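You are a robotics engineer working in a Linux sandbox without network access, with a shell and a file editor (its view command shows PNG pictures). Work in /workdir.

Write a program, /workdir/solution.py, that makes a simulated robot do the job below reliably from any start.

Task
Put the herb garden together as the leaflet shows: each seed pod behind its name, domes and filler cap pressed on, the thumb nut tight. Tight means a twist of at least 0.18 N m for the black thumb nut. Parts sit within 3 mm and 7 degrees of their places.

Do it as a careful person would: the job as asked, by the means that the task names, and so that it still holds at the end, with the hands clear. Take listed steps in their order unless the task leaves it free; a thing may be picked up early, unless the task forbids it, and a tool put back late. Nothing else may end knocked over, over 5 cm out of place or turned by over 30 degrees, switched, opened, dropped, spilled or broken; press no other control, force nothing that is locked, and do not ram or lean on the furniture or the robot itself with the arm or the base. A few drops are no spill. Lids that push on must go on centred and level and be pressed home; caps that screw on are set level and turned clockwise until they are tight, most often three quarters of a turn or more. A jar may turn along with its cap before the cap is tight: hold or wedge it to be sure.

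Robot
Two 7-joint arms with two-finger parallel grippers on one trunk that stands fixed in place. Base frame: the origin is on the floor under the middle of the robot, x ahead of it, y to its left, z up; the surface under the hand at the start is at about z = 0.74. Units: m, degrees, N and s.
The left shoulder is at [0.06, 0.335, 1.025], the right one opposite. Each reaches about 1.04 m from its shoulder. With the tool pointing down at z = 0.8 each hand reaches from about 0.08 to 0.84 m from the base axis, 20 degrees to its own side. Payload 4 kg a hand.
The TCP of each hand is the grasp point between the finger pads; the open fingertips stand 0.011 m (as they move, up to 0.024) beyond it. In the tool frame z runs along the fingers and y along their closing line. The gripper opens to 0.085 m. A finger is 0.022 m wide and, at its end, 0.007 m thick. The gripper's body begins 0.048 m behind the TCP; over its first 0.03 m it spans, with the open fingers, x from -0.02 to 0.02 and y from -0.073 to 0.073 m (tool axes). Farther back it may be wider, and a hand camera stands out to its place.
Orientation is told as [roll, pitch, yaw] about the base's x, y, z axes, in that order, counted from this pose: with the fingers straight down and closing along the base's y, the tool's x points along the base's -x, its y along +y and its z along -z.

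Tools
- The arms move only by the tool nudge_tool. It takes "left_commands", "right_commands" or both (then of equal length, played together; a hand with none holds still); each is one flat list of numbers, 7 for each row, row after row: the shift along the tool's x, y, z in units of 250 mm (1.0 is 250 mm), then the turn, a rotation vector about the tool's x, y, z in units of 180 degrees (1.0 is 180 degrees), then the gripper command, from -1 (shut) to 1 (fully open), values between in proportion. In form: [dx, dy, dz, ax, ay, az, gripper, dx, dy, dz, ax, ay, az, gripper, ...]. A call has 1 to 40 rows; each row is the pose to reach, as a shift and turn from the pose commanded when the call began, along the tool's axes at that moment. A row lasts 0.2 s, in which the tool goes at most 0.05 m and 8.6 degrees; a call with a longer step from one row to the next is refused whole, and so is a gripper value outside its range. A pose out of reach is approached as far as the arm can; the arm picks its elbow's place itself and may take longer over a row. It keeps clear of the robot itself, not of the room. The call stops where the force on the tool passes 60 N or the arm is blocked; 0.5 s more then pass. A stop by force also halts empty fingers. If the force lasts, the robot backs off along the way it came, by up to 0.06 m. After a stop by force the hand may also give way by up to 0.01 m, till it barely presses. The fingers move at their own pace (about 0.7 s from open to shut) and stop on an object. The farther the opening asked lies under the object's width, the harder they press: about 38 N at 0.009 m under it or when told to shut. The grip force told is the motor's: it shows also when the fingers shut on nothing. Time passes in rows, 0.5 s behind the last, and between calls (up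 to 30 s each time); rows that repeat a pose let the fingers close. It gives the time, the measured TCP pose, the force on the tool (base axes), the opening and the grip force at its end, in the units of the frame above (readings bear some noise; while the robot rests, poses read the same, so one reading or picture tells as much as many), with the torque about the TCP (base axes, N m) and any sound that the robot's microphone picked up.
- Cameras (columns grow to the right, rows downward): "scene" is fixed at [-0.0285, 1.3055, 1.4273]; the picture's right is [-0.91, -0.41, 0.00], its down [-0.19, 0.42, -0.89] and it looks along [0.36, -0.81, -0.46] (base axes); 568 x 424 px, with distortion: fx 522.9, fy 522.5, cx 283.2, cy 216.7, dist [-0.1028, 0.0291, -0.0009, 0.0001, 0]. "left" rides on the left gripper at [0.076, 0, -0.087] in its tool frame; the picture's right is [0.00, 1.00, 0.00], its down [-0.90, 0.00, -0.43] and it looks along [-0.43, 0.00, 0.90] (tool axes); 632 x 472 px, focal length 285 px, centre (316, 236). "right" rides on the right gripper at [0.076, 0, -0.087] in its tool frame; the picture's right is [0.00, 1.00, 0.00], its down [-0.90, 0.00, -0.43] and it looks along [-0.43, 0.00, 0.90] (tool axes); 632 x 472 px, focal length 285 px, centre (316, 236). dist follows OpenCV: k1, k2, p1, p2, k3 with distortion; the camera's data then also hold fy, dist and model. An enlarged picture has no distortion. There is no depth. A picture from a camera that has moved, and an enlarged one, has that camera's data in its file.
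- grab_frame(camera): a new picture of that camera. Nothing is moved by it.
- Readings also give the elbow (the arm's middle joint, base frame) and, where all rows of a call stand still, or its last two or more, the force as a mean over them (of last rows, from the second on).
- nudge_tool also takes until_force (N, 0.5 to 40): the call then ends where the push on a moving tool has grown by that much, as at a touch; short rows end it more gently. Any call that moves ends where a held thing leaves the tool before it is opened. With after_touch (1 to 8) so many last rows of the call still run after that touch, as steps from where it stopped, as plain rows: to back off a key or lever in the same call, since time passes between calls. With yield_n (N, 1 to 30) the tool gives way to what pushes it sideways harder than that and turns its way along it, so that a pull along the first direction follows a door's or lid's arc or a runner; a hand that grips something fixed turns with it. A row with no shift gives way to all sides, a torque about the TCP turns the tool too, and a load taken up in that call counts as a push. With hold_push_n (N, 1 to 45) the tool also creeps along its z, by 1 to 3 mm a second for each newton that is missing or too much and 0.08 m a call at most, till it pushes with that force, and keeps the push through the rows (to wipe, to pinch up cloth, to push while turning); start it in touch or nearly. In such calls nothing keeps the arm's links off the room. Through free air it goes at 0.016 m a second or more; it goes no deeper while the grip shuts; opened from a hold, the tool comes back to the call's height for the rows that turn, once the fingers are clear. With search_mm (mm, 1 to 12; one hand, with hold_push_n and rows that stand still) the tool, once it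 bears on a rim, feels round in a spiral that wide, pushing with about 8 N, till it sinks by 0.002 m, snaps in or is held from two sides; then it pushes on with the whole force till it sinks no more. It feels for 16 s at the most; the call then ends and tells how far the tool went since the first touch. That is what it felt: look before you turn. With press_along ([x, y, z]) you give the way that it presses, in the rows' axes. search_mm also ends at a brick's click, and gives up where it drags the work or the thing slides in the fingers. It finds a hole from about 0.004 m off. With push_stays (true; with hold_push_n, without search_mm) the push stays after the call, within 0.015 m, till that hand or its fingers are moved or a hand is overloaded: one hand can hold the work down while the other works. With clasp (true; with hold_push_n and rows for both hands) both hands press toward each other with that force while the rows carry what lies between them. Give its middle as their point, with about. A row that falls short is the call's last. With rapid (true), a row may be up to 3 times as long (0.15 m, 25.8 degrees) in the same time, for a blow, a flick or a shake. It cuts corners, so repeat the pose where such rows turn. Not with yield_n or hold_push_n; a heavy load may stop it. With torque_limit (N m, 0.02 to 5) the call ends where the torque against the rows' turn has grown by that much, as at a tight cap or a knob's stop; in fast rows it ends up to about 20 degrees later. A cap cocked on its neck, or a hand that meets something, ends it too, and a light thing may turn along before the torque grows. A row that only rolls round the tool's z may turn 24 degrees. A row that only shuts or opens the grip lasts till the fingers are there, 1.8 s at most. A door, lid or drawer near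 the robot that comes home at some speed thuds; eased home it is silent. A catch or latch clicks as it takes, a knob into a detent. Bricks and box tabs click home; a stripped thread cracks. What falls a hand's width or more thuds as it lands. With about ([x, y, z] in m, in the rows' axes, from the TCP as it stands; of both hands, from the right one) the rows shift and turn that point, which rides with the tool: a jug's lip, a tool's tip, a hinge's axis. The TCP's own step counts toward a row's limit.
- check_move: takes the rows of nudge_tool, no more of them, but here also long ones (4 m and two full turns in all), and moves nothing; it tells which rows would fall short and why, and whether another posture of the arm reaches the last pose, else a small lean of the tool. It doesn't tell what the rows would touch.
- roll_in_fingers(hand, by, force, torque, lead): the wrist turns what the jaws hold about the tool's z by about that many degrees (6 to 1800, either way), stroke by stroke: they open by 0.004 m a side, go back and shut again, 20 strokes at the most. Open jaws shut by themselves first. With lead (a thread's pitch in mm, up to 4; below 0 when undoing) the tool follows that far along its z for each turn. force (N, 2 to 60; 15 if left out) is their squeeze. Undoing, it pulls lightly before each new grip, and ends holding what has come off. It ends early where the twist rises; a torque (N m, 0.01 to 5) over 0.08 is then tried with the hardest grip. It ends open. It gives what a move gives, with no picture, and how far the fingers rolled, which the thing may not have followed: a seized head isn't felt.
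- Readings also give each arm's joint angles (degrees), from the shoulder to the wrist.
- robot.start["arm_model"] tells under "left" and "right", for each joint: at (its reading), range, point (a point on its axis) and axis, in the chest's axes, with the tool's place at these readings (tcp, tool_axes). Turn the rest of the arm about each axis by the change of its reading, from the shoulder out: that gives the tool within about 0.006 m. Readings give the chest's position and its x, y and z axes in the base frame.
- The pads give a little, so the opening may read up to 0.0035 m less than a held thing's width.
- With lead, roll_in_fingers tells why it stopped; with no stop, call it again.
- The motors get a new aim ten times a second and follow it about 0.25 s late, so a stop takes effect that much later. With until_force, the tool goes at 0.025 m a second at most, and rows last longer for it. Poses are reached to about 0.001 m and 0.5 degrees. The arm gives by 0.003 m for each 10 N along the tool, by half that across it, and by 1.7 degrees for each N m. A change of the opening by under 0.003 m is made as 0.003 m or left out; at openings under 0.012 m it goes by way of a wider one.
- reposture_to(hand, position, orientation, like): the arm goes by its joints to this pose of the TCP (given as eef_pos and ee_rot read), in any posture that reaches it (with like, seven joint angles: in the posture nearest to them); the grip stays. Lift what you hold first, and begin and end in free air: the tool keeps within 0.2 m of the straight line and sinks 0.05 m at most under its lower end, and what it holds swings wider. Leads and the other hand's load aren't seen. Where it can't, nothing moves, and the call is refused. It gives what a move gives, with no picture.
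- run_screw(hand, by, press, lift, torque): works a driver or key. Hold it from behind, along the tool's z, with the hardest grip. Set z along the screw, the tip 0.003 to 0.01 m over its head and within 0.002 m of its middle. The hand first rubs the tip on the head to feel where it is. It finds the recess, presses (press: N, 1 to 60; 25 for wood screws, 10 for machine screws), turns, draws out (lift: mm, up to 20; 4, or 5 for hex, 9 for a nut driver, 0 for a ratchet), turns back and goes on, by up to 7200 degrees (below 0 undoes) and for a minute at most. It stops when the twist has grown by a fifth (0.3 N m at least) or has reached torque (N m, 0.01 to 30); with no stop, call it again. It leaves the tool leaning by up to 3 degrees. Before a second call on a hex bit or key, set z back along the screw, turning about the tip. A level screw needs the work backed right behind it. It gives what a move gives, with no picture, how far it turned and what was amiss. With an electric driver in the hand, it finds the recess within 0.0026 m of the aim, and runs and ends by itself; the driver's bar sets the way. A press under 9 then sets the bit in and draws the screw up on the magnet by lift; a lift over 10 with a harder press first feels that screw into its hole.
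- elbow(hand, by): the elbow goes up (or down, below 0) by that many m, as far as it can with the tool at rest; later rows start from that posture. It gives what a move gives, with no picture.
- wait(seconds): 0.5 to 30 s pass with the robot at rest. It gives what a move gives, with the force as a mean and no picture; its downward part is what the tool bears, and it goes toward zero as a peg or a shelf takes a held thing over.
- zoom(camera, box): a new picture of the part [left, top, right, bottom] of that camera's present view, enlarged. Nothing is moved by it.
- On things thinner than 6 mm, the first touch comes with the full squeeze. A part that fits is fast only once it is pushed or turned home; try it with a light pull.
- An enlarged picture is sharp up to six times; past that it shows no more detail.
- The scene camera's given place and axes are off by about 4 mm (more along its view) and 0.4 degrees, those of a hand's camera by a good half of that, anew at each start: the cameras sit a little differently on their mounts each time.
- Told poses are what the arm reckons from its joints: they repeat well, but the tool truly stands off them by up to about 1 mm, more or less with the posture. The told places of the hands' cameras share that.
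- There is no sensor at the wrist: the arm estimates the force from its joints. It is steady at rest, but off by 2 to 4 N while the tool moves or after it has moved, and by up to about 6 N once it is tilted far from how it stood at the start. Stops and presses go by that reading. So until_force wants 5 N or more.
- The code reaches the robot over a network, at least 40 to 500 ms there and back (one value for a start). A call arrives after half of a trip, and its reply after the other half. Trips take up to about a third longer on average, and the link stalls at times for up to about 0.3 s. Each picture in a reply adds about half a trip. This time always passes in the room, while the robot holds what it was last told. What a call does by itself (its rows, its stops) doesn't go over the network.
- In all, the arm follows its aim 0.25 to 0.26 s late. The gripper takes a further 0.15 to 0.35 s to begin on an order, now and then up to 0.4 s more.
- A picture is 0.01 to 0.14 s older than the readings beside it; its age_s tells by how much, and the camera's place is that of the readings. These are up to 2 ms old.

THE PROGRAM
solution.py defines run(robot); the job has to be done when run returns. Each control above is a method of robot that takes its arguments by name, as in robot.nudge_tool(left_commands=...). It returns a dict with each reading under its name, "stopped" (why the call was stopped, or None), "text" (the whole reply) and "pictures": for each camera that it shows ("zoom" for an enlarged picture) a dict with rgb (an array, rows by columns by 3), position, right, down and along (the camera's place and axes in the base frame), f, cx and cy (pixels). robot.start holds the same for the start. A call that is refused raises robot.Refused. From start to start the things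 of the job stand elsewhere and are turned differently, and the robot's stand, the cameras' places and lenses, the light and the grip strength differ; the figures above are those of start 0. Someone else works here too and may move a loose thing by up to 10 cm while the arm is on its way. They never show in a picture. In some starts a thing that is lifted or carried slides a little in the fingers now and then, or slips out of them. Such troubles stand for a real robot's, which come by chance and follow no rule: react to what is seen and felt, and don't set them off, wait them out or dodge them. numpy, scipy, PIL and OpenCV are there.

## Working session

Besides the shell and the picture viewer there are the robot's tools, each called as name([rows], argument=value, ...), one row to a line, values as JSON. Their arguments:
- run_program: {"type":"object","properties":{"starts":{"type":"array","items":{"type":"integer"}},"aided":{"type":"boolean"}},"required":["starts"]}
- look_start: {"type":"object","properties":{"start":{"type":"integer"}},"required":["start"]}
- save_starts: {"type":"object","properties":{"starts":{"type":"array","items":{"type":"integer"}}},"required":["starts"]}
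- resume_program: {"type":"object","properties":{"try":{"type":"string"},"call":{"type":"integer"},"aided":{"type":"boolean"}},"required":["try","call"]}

Start 0 reads:
t: 0.0
left_eef_pos: [0.4267, 0.1724, 1.0584]
left_ee_rot: [0.0, 0.0, 0.1]
left_ft_force: [0.0, 0.0, 0.0]
left_wrist_torque: [0.0, 0.0, 0.0]
left_finger_gap: 0.0852
left_grip_force: 0.0
left_joint angles: [1.4, 14.7, -28.2, 89.0, 7.0, 78.0, 149.6]
left_elbow: [0.1639, 0.3331, 1.432]
right_eef_pos: [0.5109, -0.1854, 1.0263]
right_ee_rot: [0.0, 0.0, 0.0]
right_ft_force: [0.0, 0.0, 0.0]
right_wrist_torque: [0.0, 0.0, 0.0]
right_finger_gap: 0.0852
right_grip_force: 0.0
right_joint angles: [-9.7, 30.3, -45.7, 79.1, 21.5, 79.5, 144.0]
right_elbow: [0.2639, -0.3722, 1.391]
chest position: [-0.0, -0.0001, 1.0249]
chest axes: [[1.0, -0.0002, 0.0], [0.0002, 1.0, 0.0], [0.0, 0.0, 1.0]]
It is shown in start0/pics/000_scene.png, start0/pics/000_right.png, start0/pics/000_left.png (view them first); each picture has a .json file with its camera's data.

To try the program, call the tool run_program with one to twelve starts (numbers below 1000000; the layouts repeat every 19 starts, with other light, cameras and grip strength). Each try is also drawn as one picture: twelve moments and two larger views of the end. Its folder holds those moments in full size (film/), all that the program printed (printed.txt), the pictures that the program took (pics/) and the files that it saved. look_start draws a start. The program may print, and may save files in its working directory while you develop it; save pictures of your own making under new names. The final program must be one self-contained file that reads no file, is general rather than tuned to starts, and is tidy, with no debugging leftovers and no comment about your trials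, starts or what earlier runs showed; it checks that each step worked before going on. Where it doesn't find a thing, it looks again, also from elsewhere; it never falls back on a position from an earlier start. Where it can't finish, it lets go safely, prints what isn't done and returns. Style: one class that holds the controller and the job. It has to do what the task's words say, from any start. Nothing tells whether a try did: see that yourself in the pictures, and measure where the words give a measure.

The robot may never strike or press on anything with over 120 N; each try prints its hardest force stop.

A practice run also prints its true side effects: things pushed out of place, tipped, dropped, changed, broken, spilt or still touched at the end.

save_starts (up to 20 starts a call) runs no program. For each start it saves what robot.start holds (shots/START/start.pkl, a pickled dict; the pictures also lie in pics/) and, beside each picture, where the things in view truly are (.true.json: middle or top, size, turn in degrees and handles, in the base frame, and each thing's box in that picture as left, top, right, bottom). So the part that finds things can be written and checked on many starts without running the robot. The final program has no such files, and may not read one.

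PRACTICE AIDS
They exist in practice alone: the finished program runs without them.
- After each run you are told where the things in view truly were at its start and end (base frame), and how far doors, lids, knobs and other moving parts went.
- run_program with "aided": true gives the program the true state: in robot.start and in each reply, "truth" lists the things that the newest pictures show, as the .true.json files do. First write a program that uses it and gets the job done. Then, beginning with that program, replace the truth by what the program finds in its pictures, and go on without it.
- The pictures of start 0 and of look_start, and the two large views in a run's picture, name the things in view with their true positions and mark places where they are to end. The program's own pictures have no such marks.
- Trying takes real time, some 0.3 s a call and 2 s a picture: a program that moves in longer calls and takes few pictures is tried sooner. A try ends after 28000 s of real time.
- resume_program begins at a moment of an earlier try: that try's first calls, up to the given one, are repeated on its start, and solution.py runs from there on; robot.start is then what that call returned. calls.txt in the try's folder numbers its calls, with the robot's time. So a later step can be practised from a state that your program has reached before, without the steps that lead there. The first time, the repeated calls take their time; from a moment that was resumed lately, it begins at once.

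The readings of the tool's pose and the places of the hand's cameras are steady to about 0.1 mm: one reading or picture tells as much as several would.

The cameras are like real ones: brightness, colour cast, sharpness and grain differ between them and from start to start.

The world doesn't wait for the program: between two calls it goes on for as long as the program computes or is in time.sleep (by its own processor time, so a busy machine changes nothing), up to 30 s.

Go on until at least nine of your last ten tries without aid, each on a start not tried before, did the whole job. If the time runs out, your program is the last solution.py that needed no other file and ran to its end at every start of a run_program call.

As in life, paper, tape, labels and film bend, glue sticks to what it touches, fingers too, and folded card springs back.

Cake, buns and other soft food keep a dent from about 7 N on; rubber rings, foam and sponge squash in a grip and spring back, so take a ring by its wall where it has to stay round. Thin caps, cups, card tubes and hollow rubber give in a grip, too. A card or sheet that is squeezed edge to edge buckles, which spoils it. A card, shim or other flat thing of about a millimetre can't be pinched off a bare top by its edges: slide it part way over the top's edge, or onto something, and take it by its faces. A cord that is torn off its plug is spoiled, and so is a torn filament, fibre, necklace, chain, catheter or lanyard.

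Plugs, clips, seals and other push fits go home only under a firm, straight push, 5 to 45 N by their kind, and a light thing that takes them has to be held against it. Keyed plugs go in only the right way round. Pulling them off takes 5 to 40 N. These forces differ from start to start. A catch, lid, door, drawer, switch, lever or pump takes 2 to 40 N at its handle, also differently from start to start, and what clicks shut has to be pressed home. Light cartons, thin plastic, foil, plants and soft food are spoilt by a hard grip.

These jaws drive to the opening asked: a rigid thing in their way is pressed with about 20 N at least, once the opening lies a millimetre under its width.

```bash
cd /workdir; ls -laR . | head -50; cat start0/pics/*.json | head -150; nproc; python3 -V
```

```text
.:
total 16
drwxr-xr-x  4 agent agent 4096 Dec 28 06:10 .
drwxr-xr-x 22 root  root  4096 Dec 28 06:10 ..
drwxr-xr-x  2 agent agent 4096 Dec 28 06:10 pics
drwxr-xr-x  3 agent agent 4096 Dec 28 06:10 start0

./pics:
total 8
drwxr-xr-x 2 agent agent 4096 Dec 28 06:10 .
drwxr-xr-x 4 agent agent 4096 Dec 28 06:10 ..

./start0:
total 12
drwxr-xr-x 3 agent agent 4096 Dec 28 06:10 .
drwxr-xr-x 4 agent agent 4096 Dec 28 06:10 ..
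drwxr-xr-x 2 agent agent 4096 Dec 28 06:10 pics

./start0/pics:
total 1260
drwxr-xr-x 2 agent agent   4096 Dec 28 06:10 .
drwxr-xr-x 3 agent agent   4096 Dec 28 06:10 ..
-rw-r--r-- 1 agent agent    192 Jan  1  1970 000_left.json
-rw-r--r-- 1 agent agent 411128 Jan  1  1970 000_left.png
-rw-r--r-- 1 agent agent    193 Jan  1  1970 000_right.json
-rw-r--r-- 1 agent agent 457816 Jan  1  1970 000_right.png
-rw-r--r-- 1 agent agent    278 Jan  1  1970 000_scene.json
-rw-r--r-- 1 agent agent 393244 Jan  1  1970 000_scene.png
{"position": [0.3514, 0.172, 1.1446], "right": [-0.0027, 1.0, 0.001], "down": [0.9025, 0.0019, 0.4306], "along": [0.4306, 0.002, -0.9025], "f": 284.8, "cx": 316.0, "cy": 236.0, "age_s": 0.044}{"position": [0.4356, -0.1845, 1.1127], "right": [0.0, 1.0, 0.0014], "down": [0.9025, -0.0007, 0.4308], "along": [0.4308, 0.0012, -0.9025], "f": 284.8, "cx": 316.0, "cy": 236.0, "age_s": 0.023}{"position": [-0.0285, 1.3055, 1.4273], "right": [-0.9136, -0.4067, 0.0], "down": [-0.1872, 0.4205, -0.8878], "along": [0.3611, -0.811, -0.4603], "f": 522.9, "cx": 283.2, "cy": 216.7, "fy": 522.5, "dist": [-0.1028, 0.0291, -0.0009, 0.0001, 0], "model": "radial", "age_s": 0.055}2
Python 3.13.15
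```

View /workdir/start0/pics/000_scene.png

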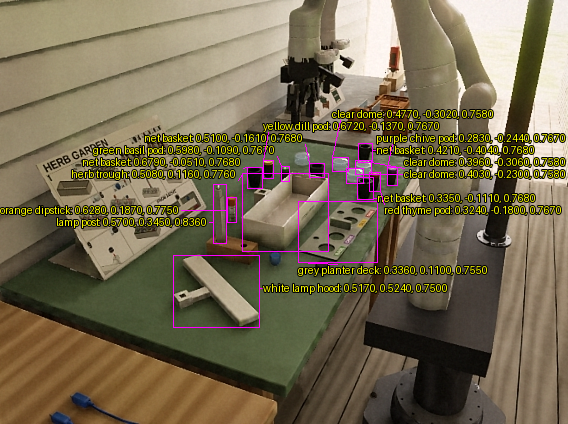

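View /workdir/start0/pics/000_right.png

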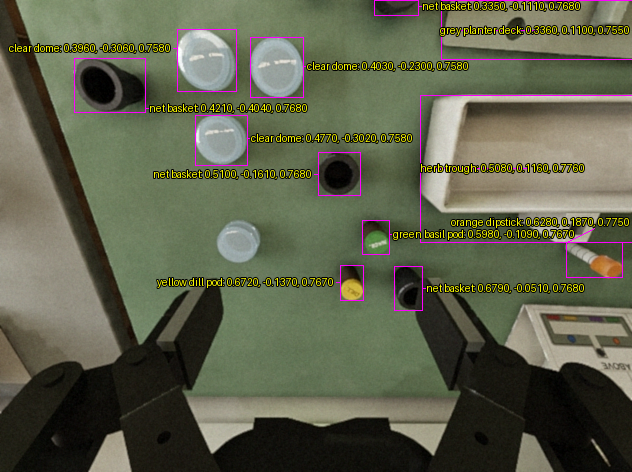

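View /workdir/start0/pics/000_left.png

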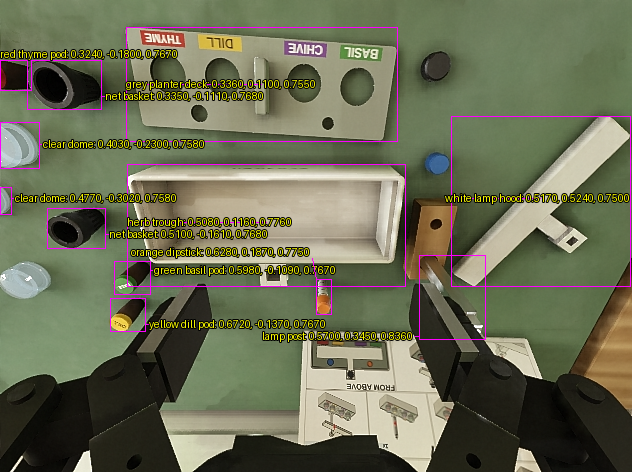

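save_starts(starts=[0,1,2,3,4,5,6,7,8,9,10,11,12,13,14,15,16,17,18])

```text
shots/0: start.pkl, pics/000_scene.true.json, pics/000_right.true.json, pics/000_left.true.json
shots/1: start.pkl, pics/000_scene.true.json, pics/000_right.true.json, pics/000_left.true.json
shots/2: start.pkl, pics/000_scene.true.json, pics/000_right.true.json, pics/000_left.true.json
shots/3: start.pkl, pics/000_scene.true.json, pics/000_right.true.json, pics/000_left.true.json
shots/4: start.pkl, pics/000_scene.true.json, pics/000_right.true.json, pics/000_left.true.json
shots/5: start.pkl, pics/000_scene.true.json, pics/000_right.true.json, pics/000_left.true.json
shots/6: start.pkl, pics/000_scene.true.json, pics/000_right.true.json, pics/000_left.true.json
shots/7: start.pkl, pics/000_scene.true.json, pics/000_right.true.json, pics/000_left.true.json
shots/8: start.pkl, pics/000_scene.true.json, pics/000_right.true.json, pics/000_left.true.json
shots/9: start.pkl, pics/000_scene.true.json, pics/000_right.true.json, pics/000_left.true.json
shots/10: start.pkl, pics/000_scene.true.json, pics/000_right.true.json, pics/000_left.true.json
shots/11: start.pkl, pics/000_scene.true.json, pics/000_right.true.json, pics/000_left.true.json
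shots/12: start.pkl, pics/000_scene.true.json, pics/000_right.true.json, pics/000_left.true.json
shots/13: start.pkl, pics/000_scene.true.json, pics/000_right.true.json, pics/000_left.true.json
shots/14: start.pkl, pics/000_scene.true.json, pics/000_right.true.json, pics/000_left.true.json
shots/15: start.pkl, pics/000_scene.true.json, pics/000_right.true.json, pics/000_left.true.json
shots/16: start.pkl, pics/000_scene.true.json, pics/000_right.true.json, pics/000_left.true.json
shots/17: start.pkl, pics/000_scene.true.json, pics/000_right.true.json, pics/000_left.true.json
shots/18: start.pkl, pics/000_scene.true.json, pics/000_right.true.json, pics/000_left.true.json
```

```bash
cd /workdir; ls -R shots/0; for f in shots/0/pics/*.true.json; do echo $f; cat $f; echo; done; python3 -c "
import pickle
d=pickle.load(open('shots/0/start.pkl','rb'))
for k,v in d.items():
    if k=='pictures':
        for kk,vv in v.items(): print(kk,{a:(b.shape if hasattr(b,'shape') and a=='rgb' else b) for a,b in vv.items()})
    else: print(k,repr(v))
"
```

```text
shots/0:
pics
start.pkl

shots/0/pics:
000_left.json
000_left.png
000_left.true.json
000_right.json
000_right.png
000_right.true.json
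000_scene.json
000_scene.png
000_scene.true.json
shots/0/pics/000_left.true.json
{"time_s": 0.0, "things": [{"name": "herb trough", "centre": [0.508, 0.116, 0.776], "size": [0.33, 0.157, 0.072], "yaw": -90.0, "tilt": 0, "foot_top_z": [0.74, 0.812], "box": [127, 164, 405, 286]}, {"name": "grey planter deck", "centre": [0.336, 0.11, 0.755], "size": [0.316, 0.106, 0.03], "yaw": -93.0, "tilt": 0, "foot_top_z": [0.74, 0.77], "box": [126, 27, 397, 141]}, {"name": "net basket", "centre": [0.421, -0.404, 0.768], "size": [0.047, 0.047, 0.056], "yaw": 58.0, "tilt": 0, "foot_top_z": [0.74, 0.796]}, {"name": "green basil pod", "centre": [0.598, -0.109, 0.767], "size": [0.03, 0.03, 0.054], "yaw": -70.0, "tilt": 0, "foot_top_z": [0.74, 0.794], "box": [114, 261, 150, 294]}, {"name": "net basket", "centre": [0.51, -0.161, 0.768], "size": [0.047, 0.047, 0.056], "yaw": 64.0, "tilt": 0, "foot_top_z": [0.74, 0.796], "box": [47, 208, 105, 248]}, {"name": "purple chive pod", "centre": [0.283, -0.244, 0.767], "size": [0.03, 0.03, 0.054], "yaw": -117.0, "tilt": 0, "foot_top_z": [0.74, 0.794]}, {"name": "net basket", "centre": [0.679, -0.051, 0.768], "size": [0.047, 0.047, 0.056], "yaw": -68.0, "tilt": 0, "foot_top_z": [0.74, 0.796]}, {"name": "yellow dill pod", "centre": [0.672, -0.137, 0.767], "size": [0.03, 0.03, 0.054], "yaw": -124.0, "tilt": 0, "foot_top_z": [0.74, 0.794], "box": [110, 298, 145, 331]}, {"name": "net basket", "centre": [0.335, -0.111, 0.768], "size": [0.047, 0.047, 0.056], "yaw": -69.0, "tilt": 0, "foot_top_z": [0.74, 0.796], "box": [27, 60, 101, 109]}, {"name": "red thyme pod", "centre": [0.324, -0.18, 0.767], "size": [0.03, 0.03, 0.054], "yaw": -107.0, "tilt": 0, "foot_top_z": [0.74, 0.794], "box": [0, 60, 31, 90]}, {"name": "orange dipstick", "centre": [0.628, 0.187, 0.775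], "size": [0.022, 0.022, 0.071], "yaw": -150.0, "tilt": 0, "foot_top_z": [0.74, 0.811], "box": [316, 279, 331, 314]}, {"name": "lamp post", "centre": [0.57, 0.345, 0.836], "size": [0.018, 0.018, 0.181], "yaw": -90.0, "tilt": 0, "foot_top_z": [0.746, 0.927], "box": [419, 255, 485, 339]}, {"name": "white lamp hood", "centre": [0.517, 0.524, 0.75], "size": [0.28, 0.123, 0.02], "yaw": -32.0, "tilt": 0, "foot_top_z": [0.74, 0.76], "box": [451, 116, 630, 286]}, {"name": "clear dome", "centre": [0.403, -0.23, 0.758], "size": [0.055, 0.055, 0.036], "yaw": -85.0, "tilt": 0, "foot_top_z": [0.74, 0.776], "box": [0, 122, 39, 168]}, {"name": "clear dome", "centre": [0.396, -0.306, 0.758], "size": [0.055, 0.055, 0.036], "yaw": -92.0, "tilt": 0, "foot_top_z": [0.74, 0.776]}, {"name": "clear dome", "centre": [0.477, -0.302, 0.758], "size": [0.055, 0.055, 0.036], "yaw": -89.0, "tilt": 0, "foot_top_z": [0.74, 0.776], "box": [0, 187, 11, 214]}]}
shots/0/pics/000_right.true.json
{"time_s": 0.0, "things": [{"name": "herb trough", "centre": [0.508, 0.116, 0.776], "size": [0.33, 0.157, 0.072], "yaw": -90.0, "tilt": 0, "foot_top_z": [0.74, 0.812], "box": [420, 95, 632, 242]}, {"name": "grey planter deck", "centre": [0.336, 0.11, 0.755], "size": [0.316, 0.106, 0.03], "yaw": -93.0, "tilt": 0, "foot_top_z": [0.74, 0.77], "box": [441, 0, 632, 59]}, {"name": "net basket", "centre": [0.421, -0.404, 0.768], "size": [0.047, 0.047, 0.056], "yaw": 58.0, "tilt": 0, "foot_top_z": [0.74, 0.796], "box": [74, 58, 145, 112]}, {"name": "green basil pod", "centre": [0.598, -0.109, 0.767], "size": [0.03, 0.03, 0.054], "yaw": -70.0, "tilt": 0, "foot_top_z": [0.74, 0.794], "box": [362, 220, 389, 254]}, {"name": "net basket", "centre": [0.51, -0.161, 0.768], "size": [0.047, 0.047, 0.056], "yaw": 64.0, "tilt": 0, "foot_top_z":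 [0.74, 0.796], "box": [318, 152, 360, 195]}, {"name": "purple chive pod", "centre": [0.283, -0.244, 0.767], "size": [0.03, 0.03, 0.054], "yaw": -117.0, "tilt": 0, "foot_top_z": [0.74, 0.794]}, {"name": "net basket", "centre": [0.679, -0.051, 0.768], "size": [0.047, 0.047, 0.056], "yaw": -68.0, "tilt": 0, "foot_top_z": [0.74, 0.796], "box": [394, 266, 422, 310]}, {"name": "yellow dill pod", "centre": [0.672, -0.137, 0.767], "size": [0.03, 0.03, 0.054], "yaw": -124.0, "tilt": 0, "foot_top_z": [0.74, 0.794], "box": [340, 265, 363, 300]}, {"name": "net basket", "centre": [0.335, -0.111, 0.768], "size": [0.047, 0.047, 0.056], "yaw": -69.0, "tilt": 0, "foot_top_z": [0.74, 0.796], "box": [374, 0, 418, 15]}, {"name": "red thyme pod", "centre": [0.324, -0.18, 0.767], "size": [0.03, 0.03, 0.054], "yaw": -107.0, "tilt": 0, "foot_top_z": [0.74, 0.794]}, {"name": "orange dipstick", "centre": [0.628, 0.187, 0.775], "size": [0.022, 0.022, 0.071], "yaw": -150.0, "tilt": 0, "foot_top_z": [0.74, 0.811], "box": [566, 242, 622, 277]}, {"name": "lamp post", "centre": [0.57, 0.345, 0.836], "size": [0.018, 0.018, 0.181], "yaw": -90.0, "tilt": 0, "foot_top_z": [0.746, 0.927]}, {"name": "white lamp hood", "centre": [0.517, 0.524, 0.75], "size": [0.28, 0.123, 0.02], "yaw": -32.0, "tilt": 0, "foot_top_z": [0.74, 0.76]}, {"name": "clear dome", "centre": [0.403, -0.23, 0.758], "size": [0.055, 0.055, 0.036], "yaw": -85.0, "tilt": 0, "foot_top_z": [0.74, 0.776], "box": [250, 37, 303, 97]}, {"name": "clear dome", "centre": [0.396, -0.306, 0.758], "size": [0.055, 0.055, 0.036], "yaw": -92.0, "tilt": 0, "foot_top_z": [0.74, 0.776], "box": [177, 29, 236, 91]}, {"name": "clear dome", "centre": [0.477, -0.302, 0.758], "size": [0.055, 0.055, 0.036], "yaw": -89.0, "tilt": 0, "foot_top_z": [0.74, 0.776], "box":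 [195, 115, 247, 165]}]}
shots/0/pics/000_scene.true.json
{"time_s": 0.0, "things": [{"name": "herb trough", "centre": [0.508, 0.116, 0.776], "size": [0.33, 0.157, 0.072], "yaw": -90.0, "tilt": 0, "foot_top_z": [0.74, 0.812], "box": [242, 173, 328, 251]}, {"name": "grey planter deck", "centre": [0.336, 0.11, 0.755], "size": [0.316, 0.106, 0.03], "yaw": -93.0, "tilt": 0, "foot_top_z": [0.74, 0.77], "box": [298, 201, 377, 262]}, {"name": "net basket", "centre": [0.421, -0.404, 0.768], "size": [0.047, 0.047, 0.056], "yaw": 58.0, "tilt": 0, "foot_top_z": [0.74, 0.796], "box": [358, 143, 372, 162]}, {"name": "green basil pod", "centre": [0.598, -0.109, 0.767], "size": [0.03, 0.03, 0.054], "yaw": -70.0, "tilt": 0, "foot_top_z": [0.74, 0.794], "box": [281, 166, 289, 181]}, {"name": "net basket", "centre": [0.51, -0.161, 0.768], "size": [0.047, 0.047, 0.056], "yaw": 64.0, "tilt": 0, "foot_top_z": [0.74, 0.796], "box": [309, 163, 324, 177]}, {"name": "purple chive pod", "centre": [0.283, -0.244, 0.767], "size": [0.03, 0.03, 0.054], "yaw": -117.0, "tilt": 0, "foot_top_z": [0.74, 0.794], "box": [387, 167, 397, 185]}, {"name": "net basket", "centre": [0.679, -0.051, 0.768], "size": [0.047, 0.047, 0.056], "yaw": -68.0, "tilt": 0, "foot_top_z": [0.74, 0.796], "box": [247, 167, 262, 188]}, {"name": "yellow dill pod", "centre": [0.672, -0.137, 0.767], "size": [0.03, 0.03, 0.054], "yaw": -124.0, "tilt": 0, "foot_top_z": [0.74, 0.794], "box": [263, 160, 273, 178]}, {"name": "net basket", "centre": [0.335, -0.111, 0.768], "size": [0.047, 0.047, 0.056], "yaw": -69.0, "tilt": 0, "foot_top_z": [0.74, 0.796], "box": [357, 177, 373, 199]}, {"name": "red thyme pod", "centre": [0.324, -0.18, 0.767], "size": [0.03, 0.03, 0.054], "yaw": -107.0, "tilt": 0, "foot_top_z": [0.74, 0.794], "box": [369, 172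, 380, 191]}, {"name": "orange dipstick", "centre": [0.628, 0.187, 0.775], "size": [0.022, 0.022, 0.071], "yaw": -150.0, "tilt": 0, "foot_top_z": [0.74, 0.811], "box": [227, 197, 236, 222]}, {"name": "lamp post", "centre": [0.57, 0.345, 0.836], "size": [0.018, 0.018, 0.181], "yaw": -90.0, "tilt": 0, "foot_top_z": [0.746, 0.927], "box": [213, 184, 226, 243]}, {"name": "white lamp hood", "centre": [0.517, 0.524, 0.75], "size": [0.28, 0.123, 0.02], "yaw": -32.0, "tilt": 0, "foot_top_z": [0.74, 0.76], "box": [173, 255, 259, 327]}, {"name": "clear dome", "centre": [0.403, -0.23, 0.758], "size": [0.055, 0.055, 0.036], "yaw": -85.0, "tilt": 0, "foot_top_z": [0.74, 0.776], "box": [346, 168, 363, 183]}, {"name": "clear dome", "centre": [0.396, -0.306, 0.758], "size": [0.055, 0.055, 0.036], "yaw": -92.0, "tilt": 0, "foot_top_z": [0.74, 0.776], "box": [355, 160, 371, 174]}, {"name": "clear dome", "centre": [0.477, -0.302, 0.758], "size": [0.055, 0.055, 0.036], "yaw": -89.0, "tilt": 0, "foot_top_z": [0.74, 0.776], "box": [332, 157, 348, 171]}]}
stopped None
text 't: 0.0\nleft_eef_pos: [0.4267, 0.1724, 1.0584]\nleft_ee_rot: [0.0, 0.0, 0.1]\nleft_ft_force: [0.0, 0.0, 0.0]\nleft_wrist_torque: [0.0, 0.0, 0.0]\nleft_finger_gap: 0.0852\nleft_grip_force: 0.0\nleft_joint angles: [1.4, 14.7, -28.2, 89.0, 7.0, 78.0, 149.6]\nleft_elbow: [0.1639, 0.3331, 1.432]\nright_eef_pos: [0.5109, -0.1854, 1.0263]\nright_ee_rot: [0.0, 0.0, 0.0]\nright_ft_force: [0.0, 0.0, 0.0]\nright_wrist_torque: [0.0, 0.0, 0.0]\nright_finger_gap: 0.0852\nright_grip_force: 0.0\nright_joint angles: [-9.7, 30.3, -45.7, 79.1, 21.5, 79.5, 144.0]\nright_elbow: [0.2639, -0.3722, 1.391]\nchest position: [-0.0, -0.0001, 1.0249]\nchest axes: [[1.0, -0.0002, 0.0], [0.0002, 1.0, 0.0], [0.0, 0.0, 1.0]]'
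t 0.0
left_eef_pos [0.4267, 0.1724, 1.0584]
left_ee_rot [0.0, 0.0, 0.1]
left_ft_force [0.0, 0.0, 0.0]
left_wrist_torque [0.0, 0.0, 0.0]
left_finger_gap 0.0852
left_grip_force 0.0
left_joint angles [1.4, 14.7, -28.2, 89.0, 7.0, 78.0, 149.6]
left_elbow [0.1639, 0.3331, 1.432]
right_eef_pos [0.5109, -0.1854, 1.0263]
right_ee_rot [0.0, 0.0, 0.0]
right_ft_force [0.0, 0.0, 0.0]
right_wrist_torque [0.0, 0.0, 0.0]
right_finger_gap 0.0852
right_grip_force 0.0
right_joint angles [-9.7, 30.3, -45.7, 79.1, 21.5, 79.5, 144.0]
right_elbow [0.2639, -0.3722, 1.391]
chest position [-0.0, -0.0001, 1.0249]
chest axes [[1.0, -0.0002, 0.0], [0.0002, 1.0, 0.0], [0.0, 0.0, 1.0]]
scene {'position': array([-0.0285,  1.3055,  1.4273]), 'right': array([-0.9136, -0.4067,  0.    ]), 'down': array([-0.1872,  0.4205, -0.8878]), 'along': array([ 0.3611, -0.811 , -0.4603]), 'f': 522.9, 'cx': 283.2, 'cy': 216.7, 'fy': 522.5, 'dist': array([-1.028e-01,  2.910e-02, -9.000e-04,  1.000e-04,  0.000e+00]), 'model': 'radial', 'age_s': 0.055, 'rgb': (424, 568, 3)}
right {'position': array([ 0.4356, -0.1845,  1.1127]), 'right': array([0.    , 1.    , 0.0014]), 'down': array([ 9.025e-01, -7.000e-04,  4.308e-01]), 'along': array([ 0.4308,  0.0012, -0.9025]), 'f': 284.8, 'cx': 316.0, 'cy': 236.0, 'age_s': 0.023, 'rgb': (472, 632, 3)}
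left {'position': array([0.3514, 0.172 , 1.1446]), 'right': array([-0.0027,  1.    ,  0.001 ]), 'down': array([0.9025, 0.0019, 0.4306]), 'along': array([ 0.4306,  0.002 , -0.9025]), 'f': 284.8, 'cx': 316.0, 'cy': 236.0, 'age_s': 0.044, 'rgb': (472, 632, 3)}
arm_model {'left': {'at': [1.44, 14.75, -28.18, 89.02, 7.03, 78.0, 149.6], 'range': [[-175.0, 175.0], [-126.0, 126.0], [-175.0, 175.0], [2.0, 145.0], [-175.0, 175.0], [-117.0, 117.0], [-175.0, 175.0]], 'point': [[0.06, 0.33, -0.1284], [0.0601, 0.3354, 0.0], [0.1138, 0.3404, 0.2034], [0.1643, 0.3335, 0.4077], [0.3373, 0.2251, 0.3651], [0.4267, 0.1727, 0.3431], [0.4266, 0.1725, 0.1756]], 'axis': [[0.0, 0.0, -1.0], [0.025, 0.9997, 0.0], [0.2545, -0.0064, 0.9671], [0.4786, 0.8698, -0.1202], [0.8446, -0.4934, -0.2078], [0.5044, 0.8635, -0.0005], [-0.0001, -0.0005, -1.0]], 'slides': [False, False, False, False, False, False, False], 'tcp': [0.4266, 0.1724, 0.0336], 'tool_axes': [[-1.0, -0.002, 0.0001], [-0.002, 1.0, -0.0005], [-0.0001, -0.0005, -1.0]]}, 'right': {'at': [-9.66, 30.27, -45.7, 79.06, 21.52, 79.51, 144.02], 'range': [[-175.0, 175.0], [-126.0, 126.0], [-175.0, 175.0], [2.0, 145.0], [-175.0, 175.0], [-117.0, 117.0], [-175.0, 175.0]], 'point': [[0.06, -0.33, -0.1284], [0.0591, -0.3353, 0.0], [0.1626, -0.3594, 0.1817], [0.264, -0.3721, 0.3657], [0.4267, -0.2467, 0.3301], [0.511, -0.1854, 0.3108], [0.5109, -0.1853, 0.1434]], 'axis': [[0.0, 0.0, 1.0], [0.1678, 0.9858, 0.0], [-0.4969, 0.0846, -0.8637], [-0.4922, 0.7922, 0.3607], [-0.796, -0.5773, 0.1818], [-0.5871, 0.8095, -0.0001], [-0.0002, -0.0001, 1.0]], 'slides': [False, False, False, False, False, False, False], 'tcp': [0.5109, -0.1853, 0.0013], 'tool_axes': [[-1.0, 0.0005, -0.0002], [0.0005, 1.0, 0.0001], [0.0002, 0.0001, -1.0]]}}
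```

```bash
cd /workdir; mkdir -p v; python3 -c "
from PIL import Image
import glob
for cam in ['scene','left','right']:
  for p in range(2):
    ims=[Image.open(f'shots/{i}/pics/000_{cam}.png') for i in range(p*10,min(19,p*10+10))]
    w,h=ims[0].size
    W=Image.new('RGB',(w*3,h*4))
    for i,im in enumerate(ims): W.paste(im,((i%3)*w,(i//3)*h))
    W.save(f'v/all_{cam}{p}.png')
"
```

```text
(no output)
```

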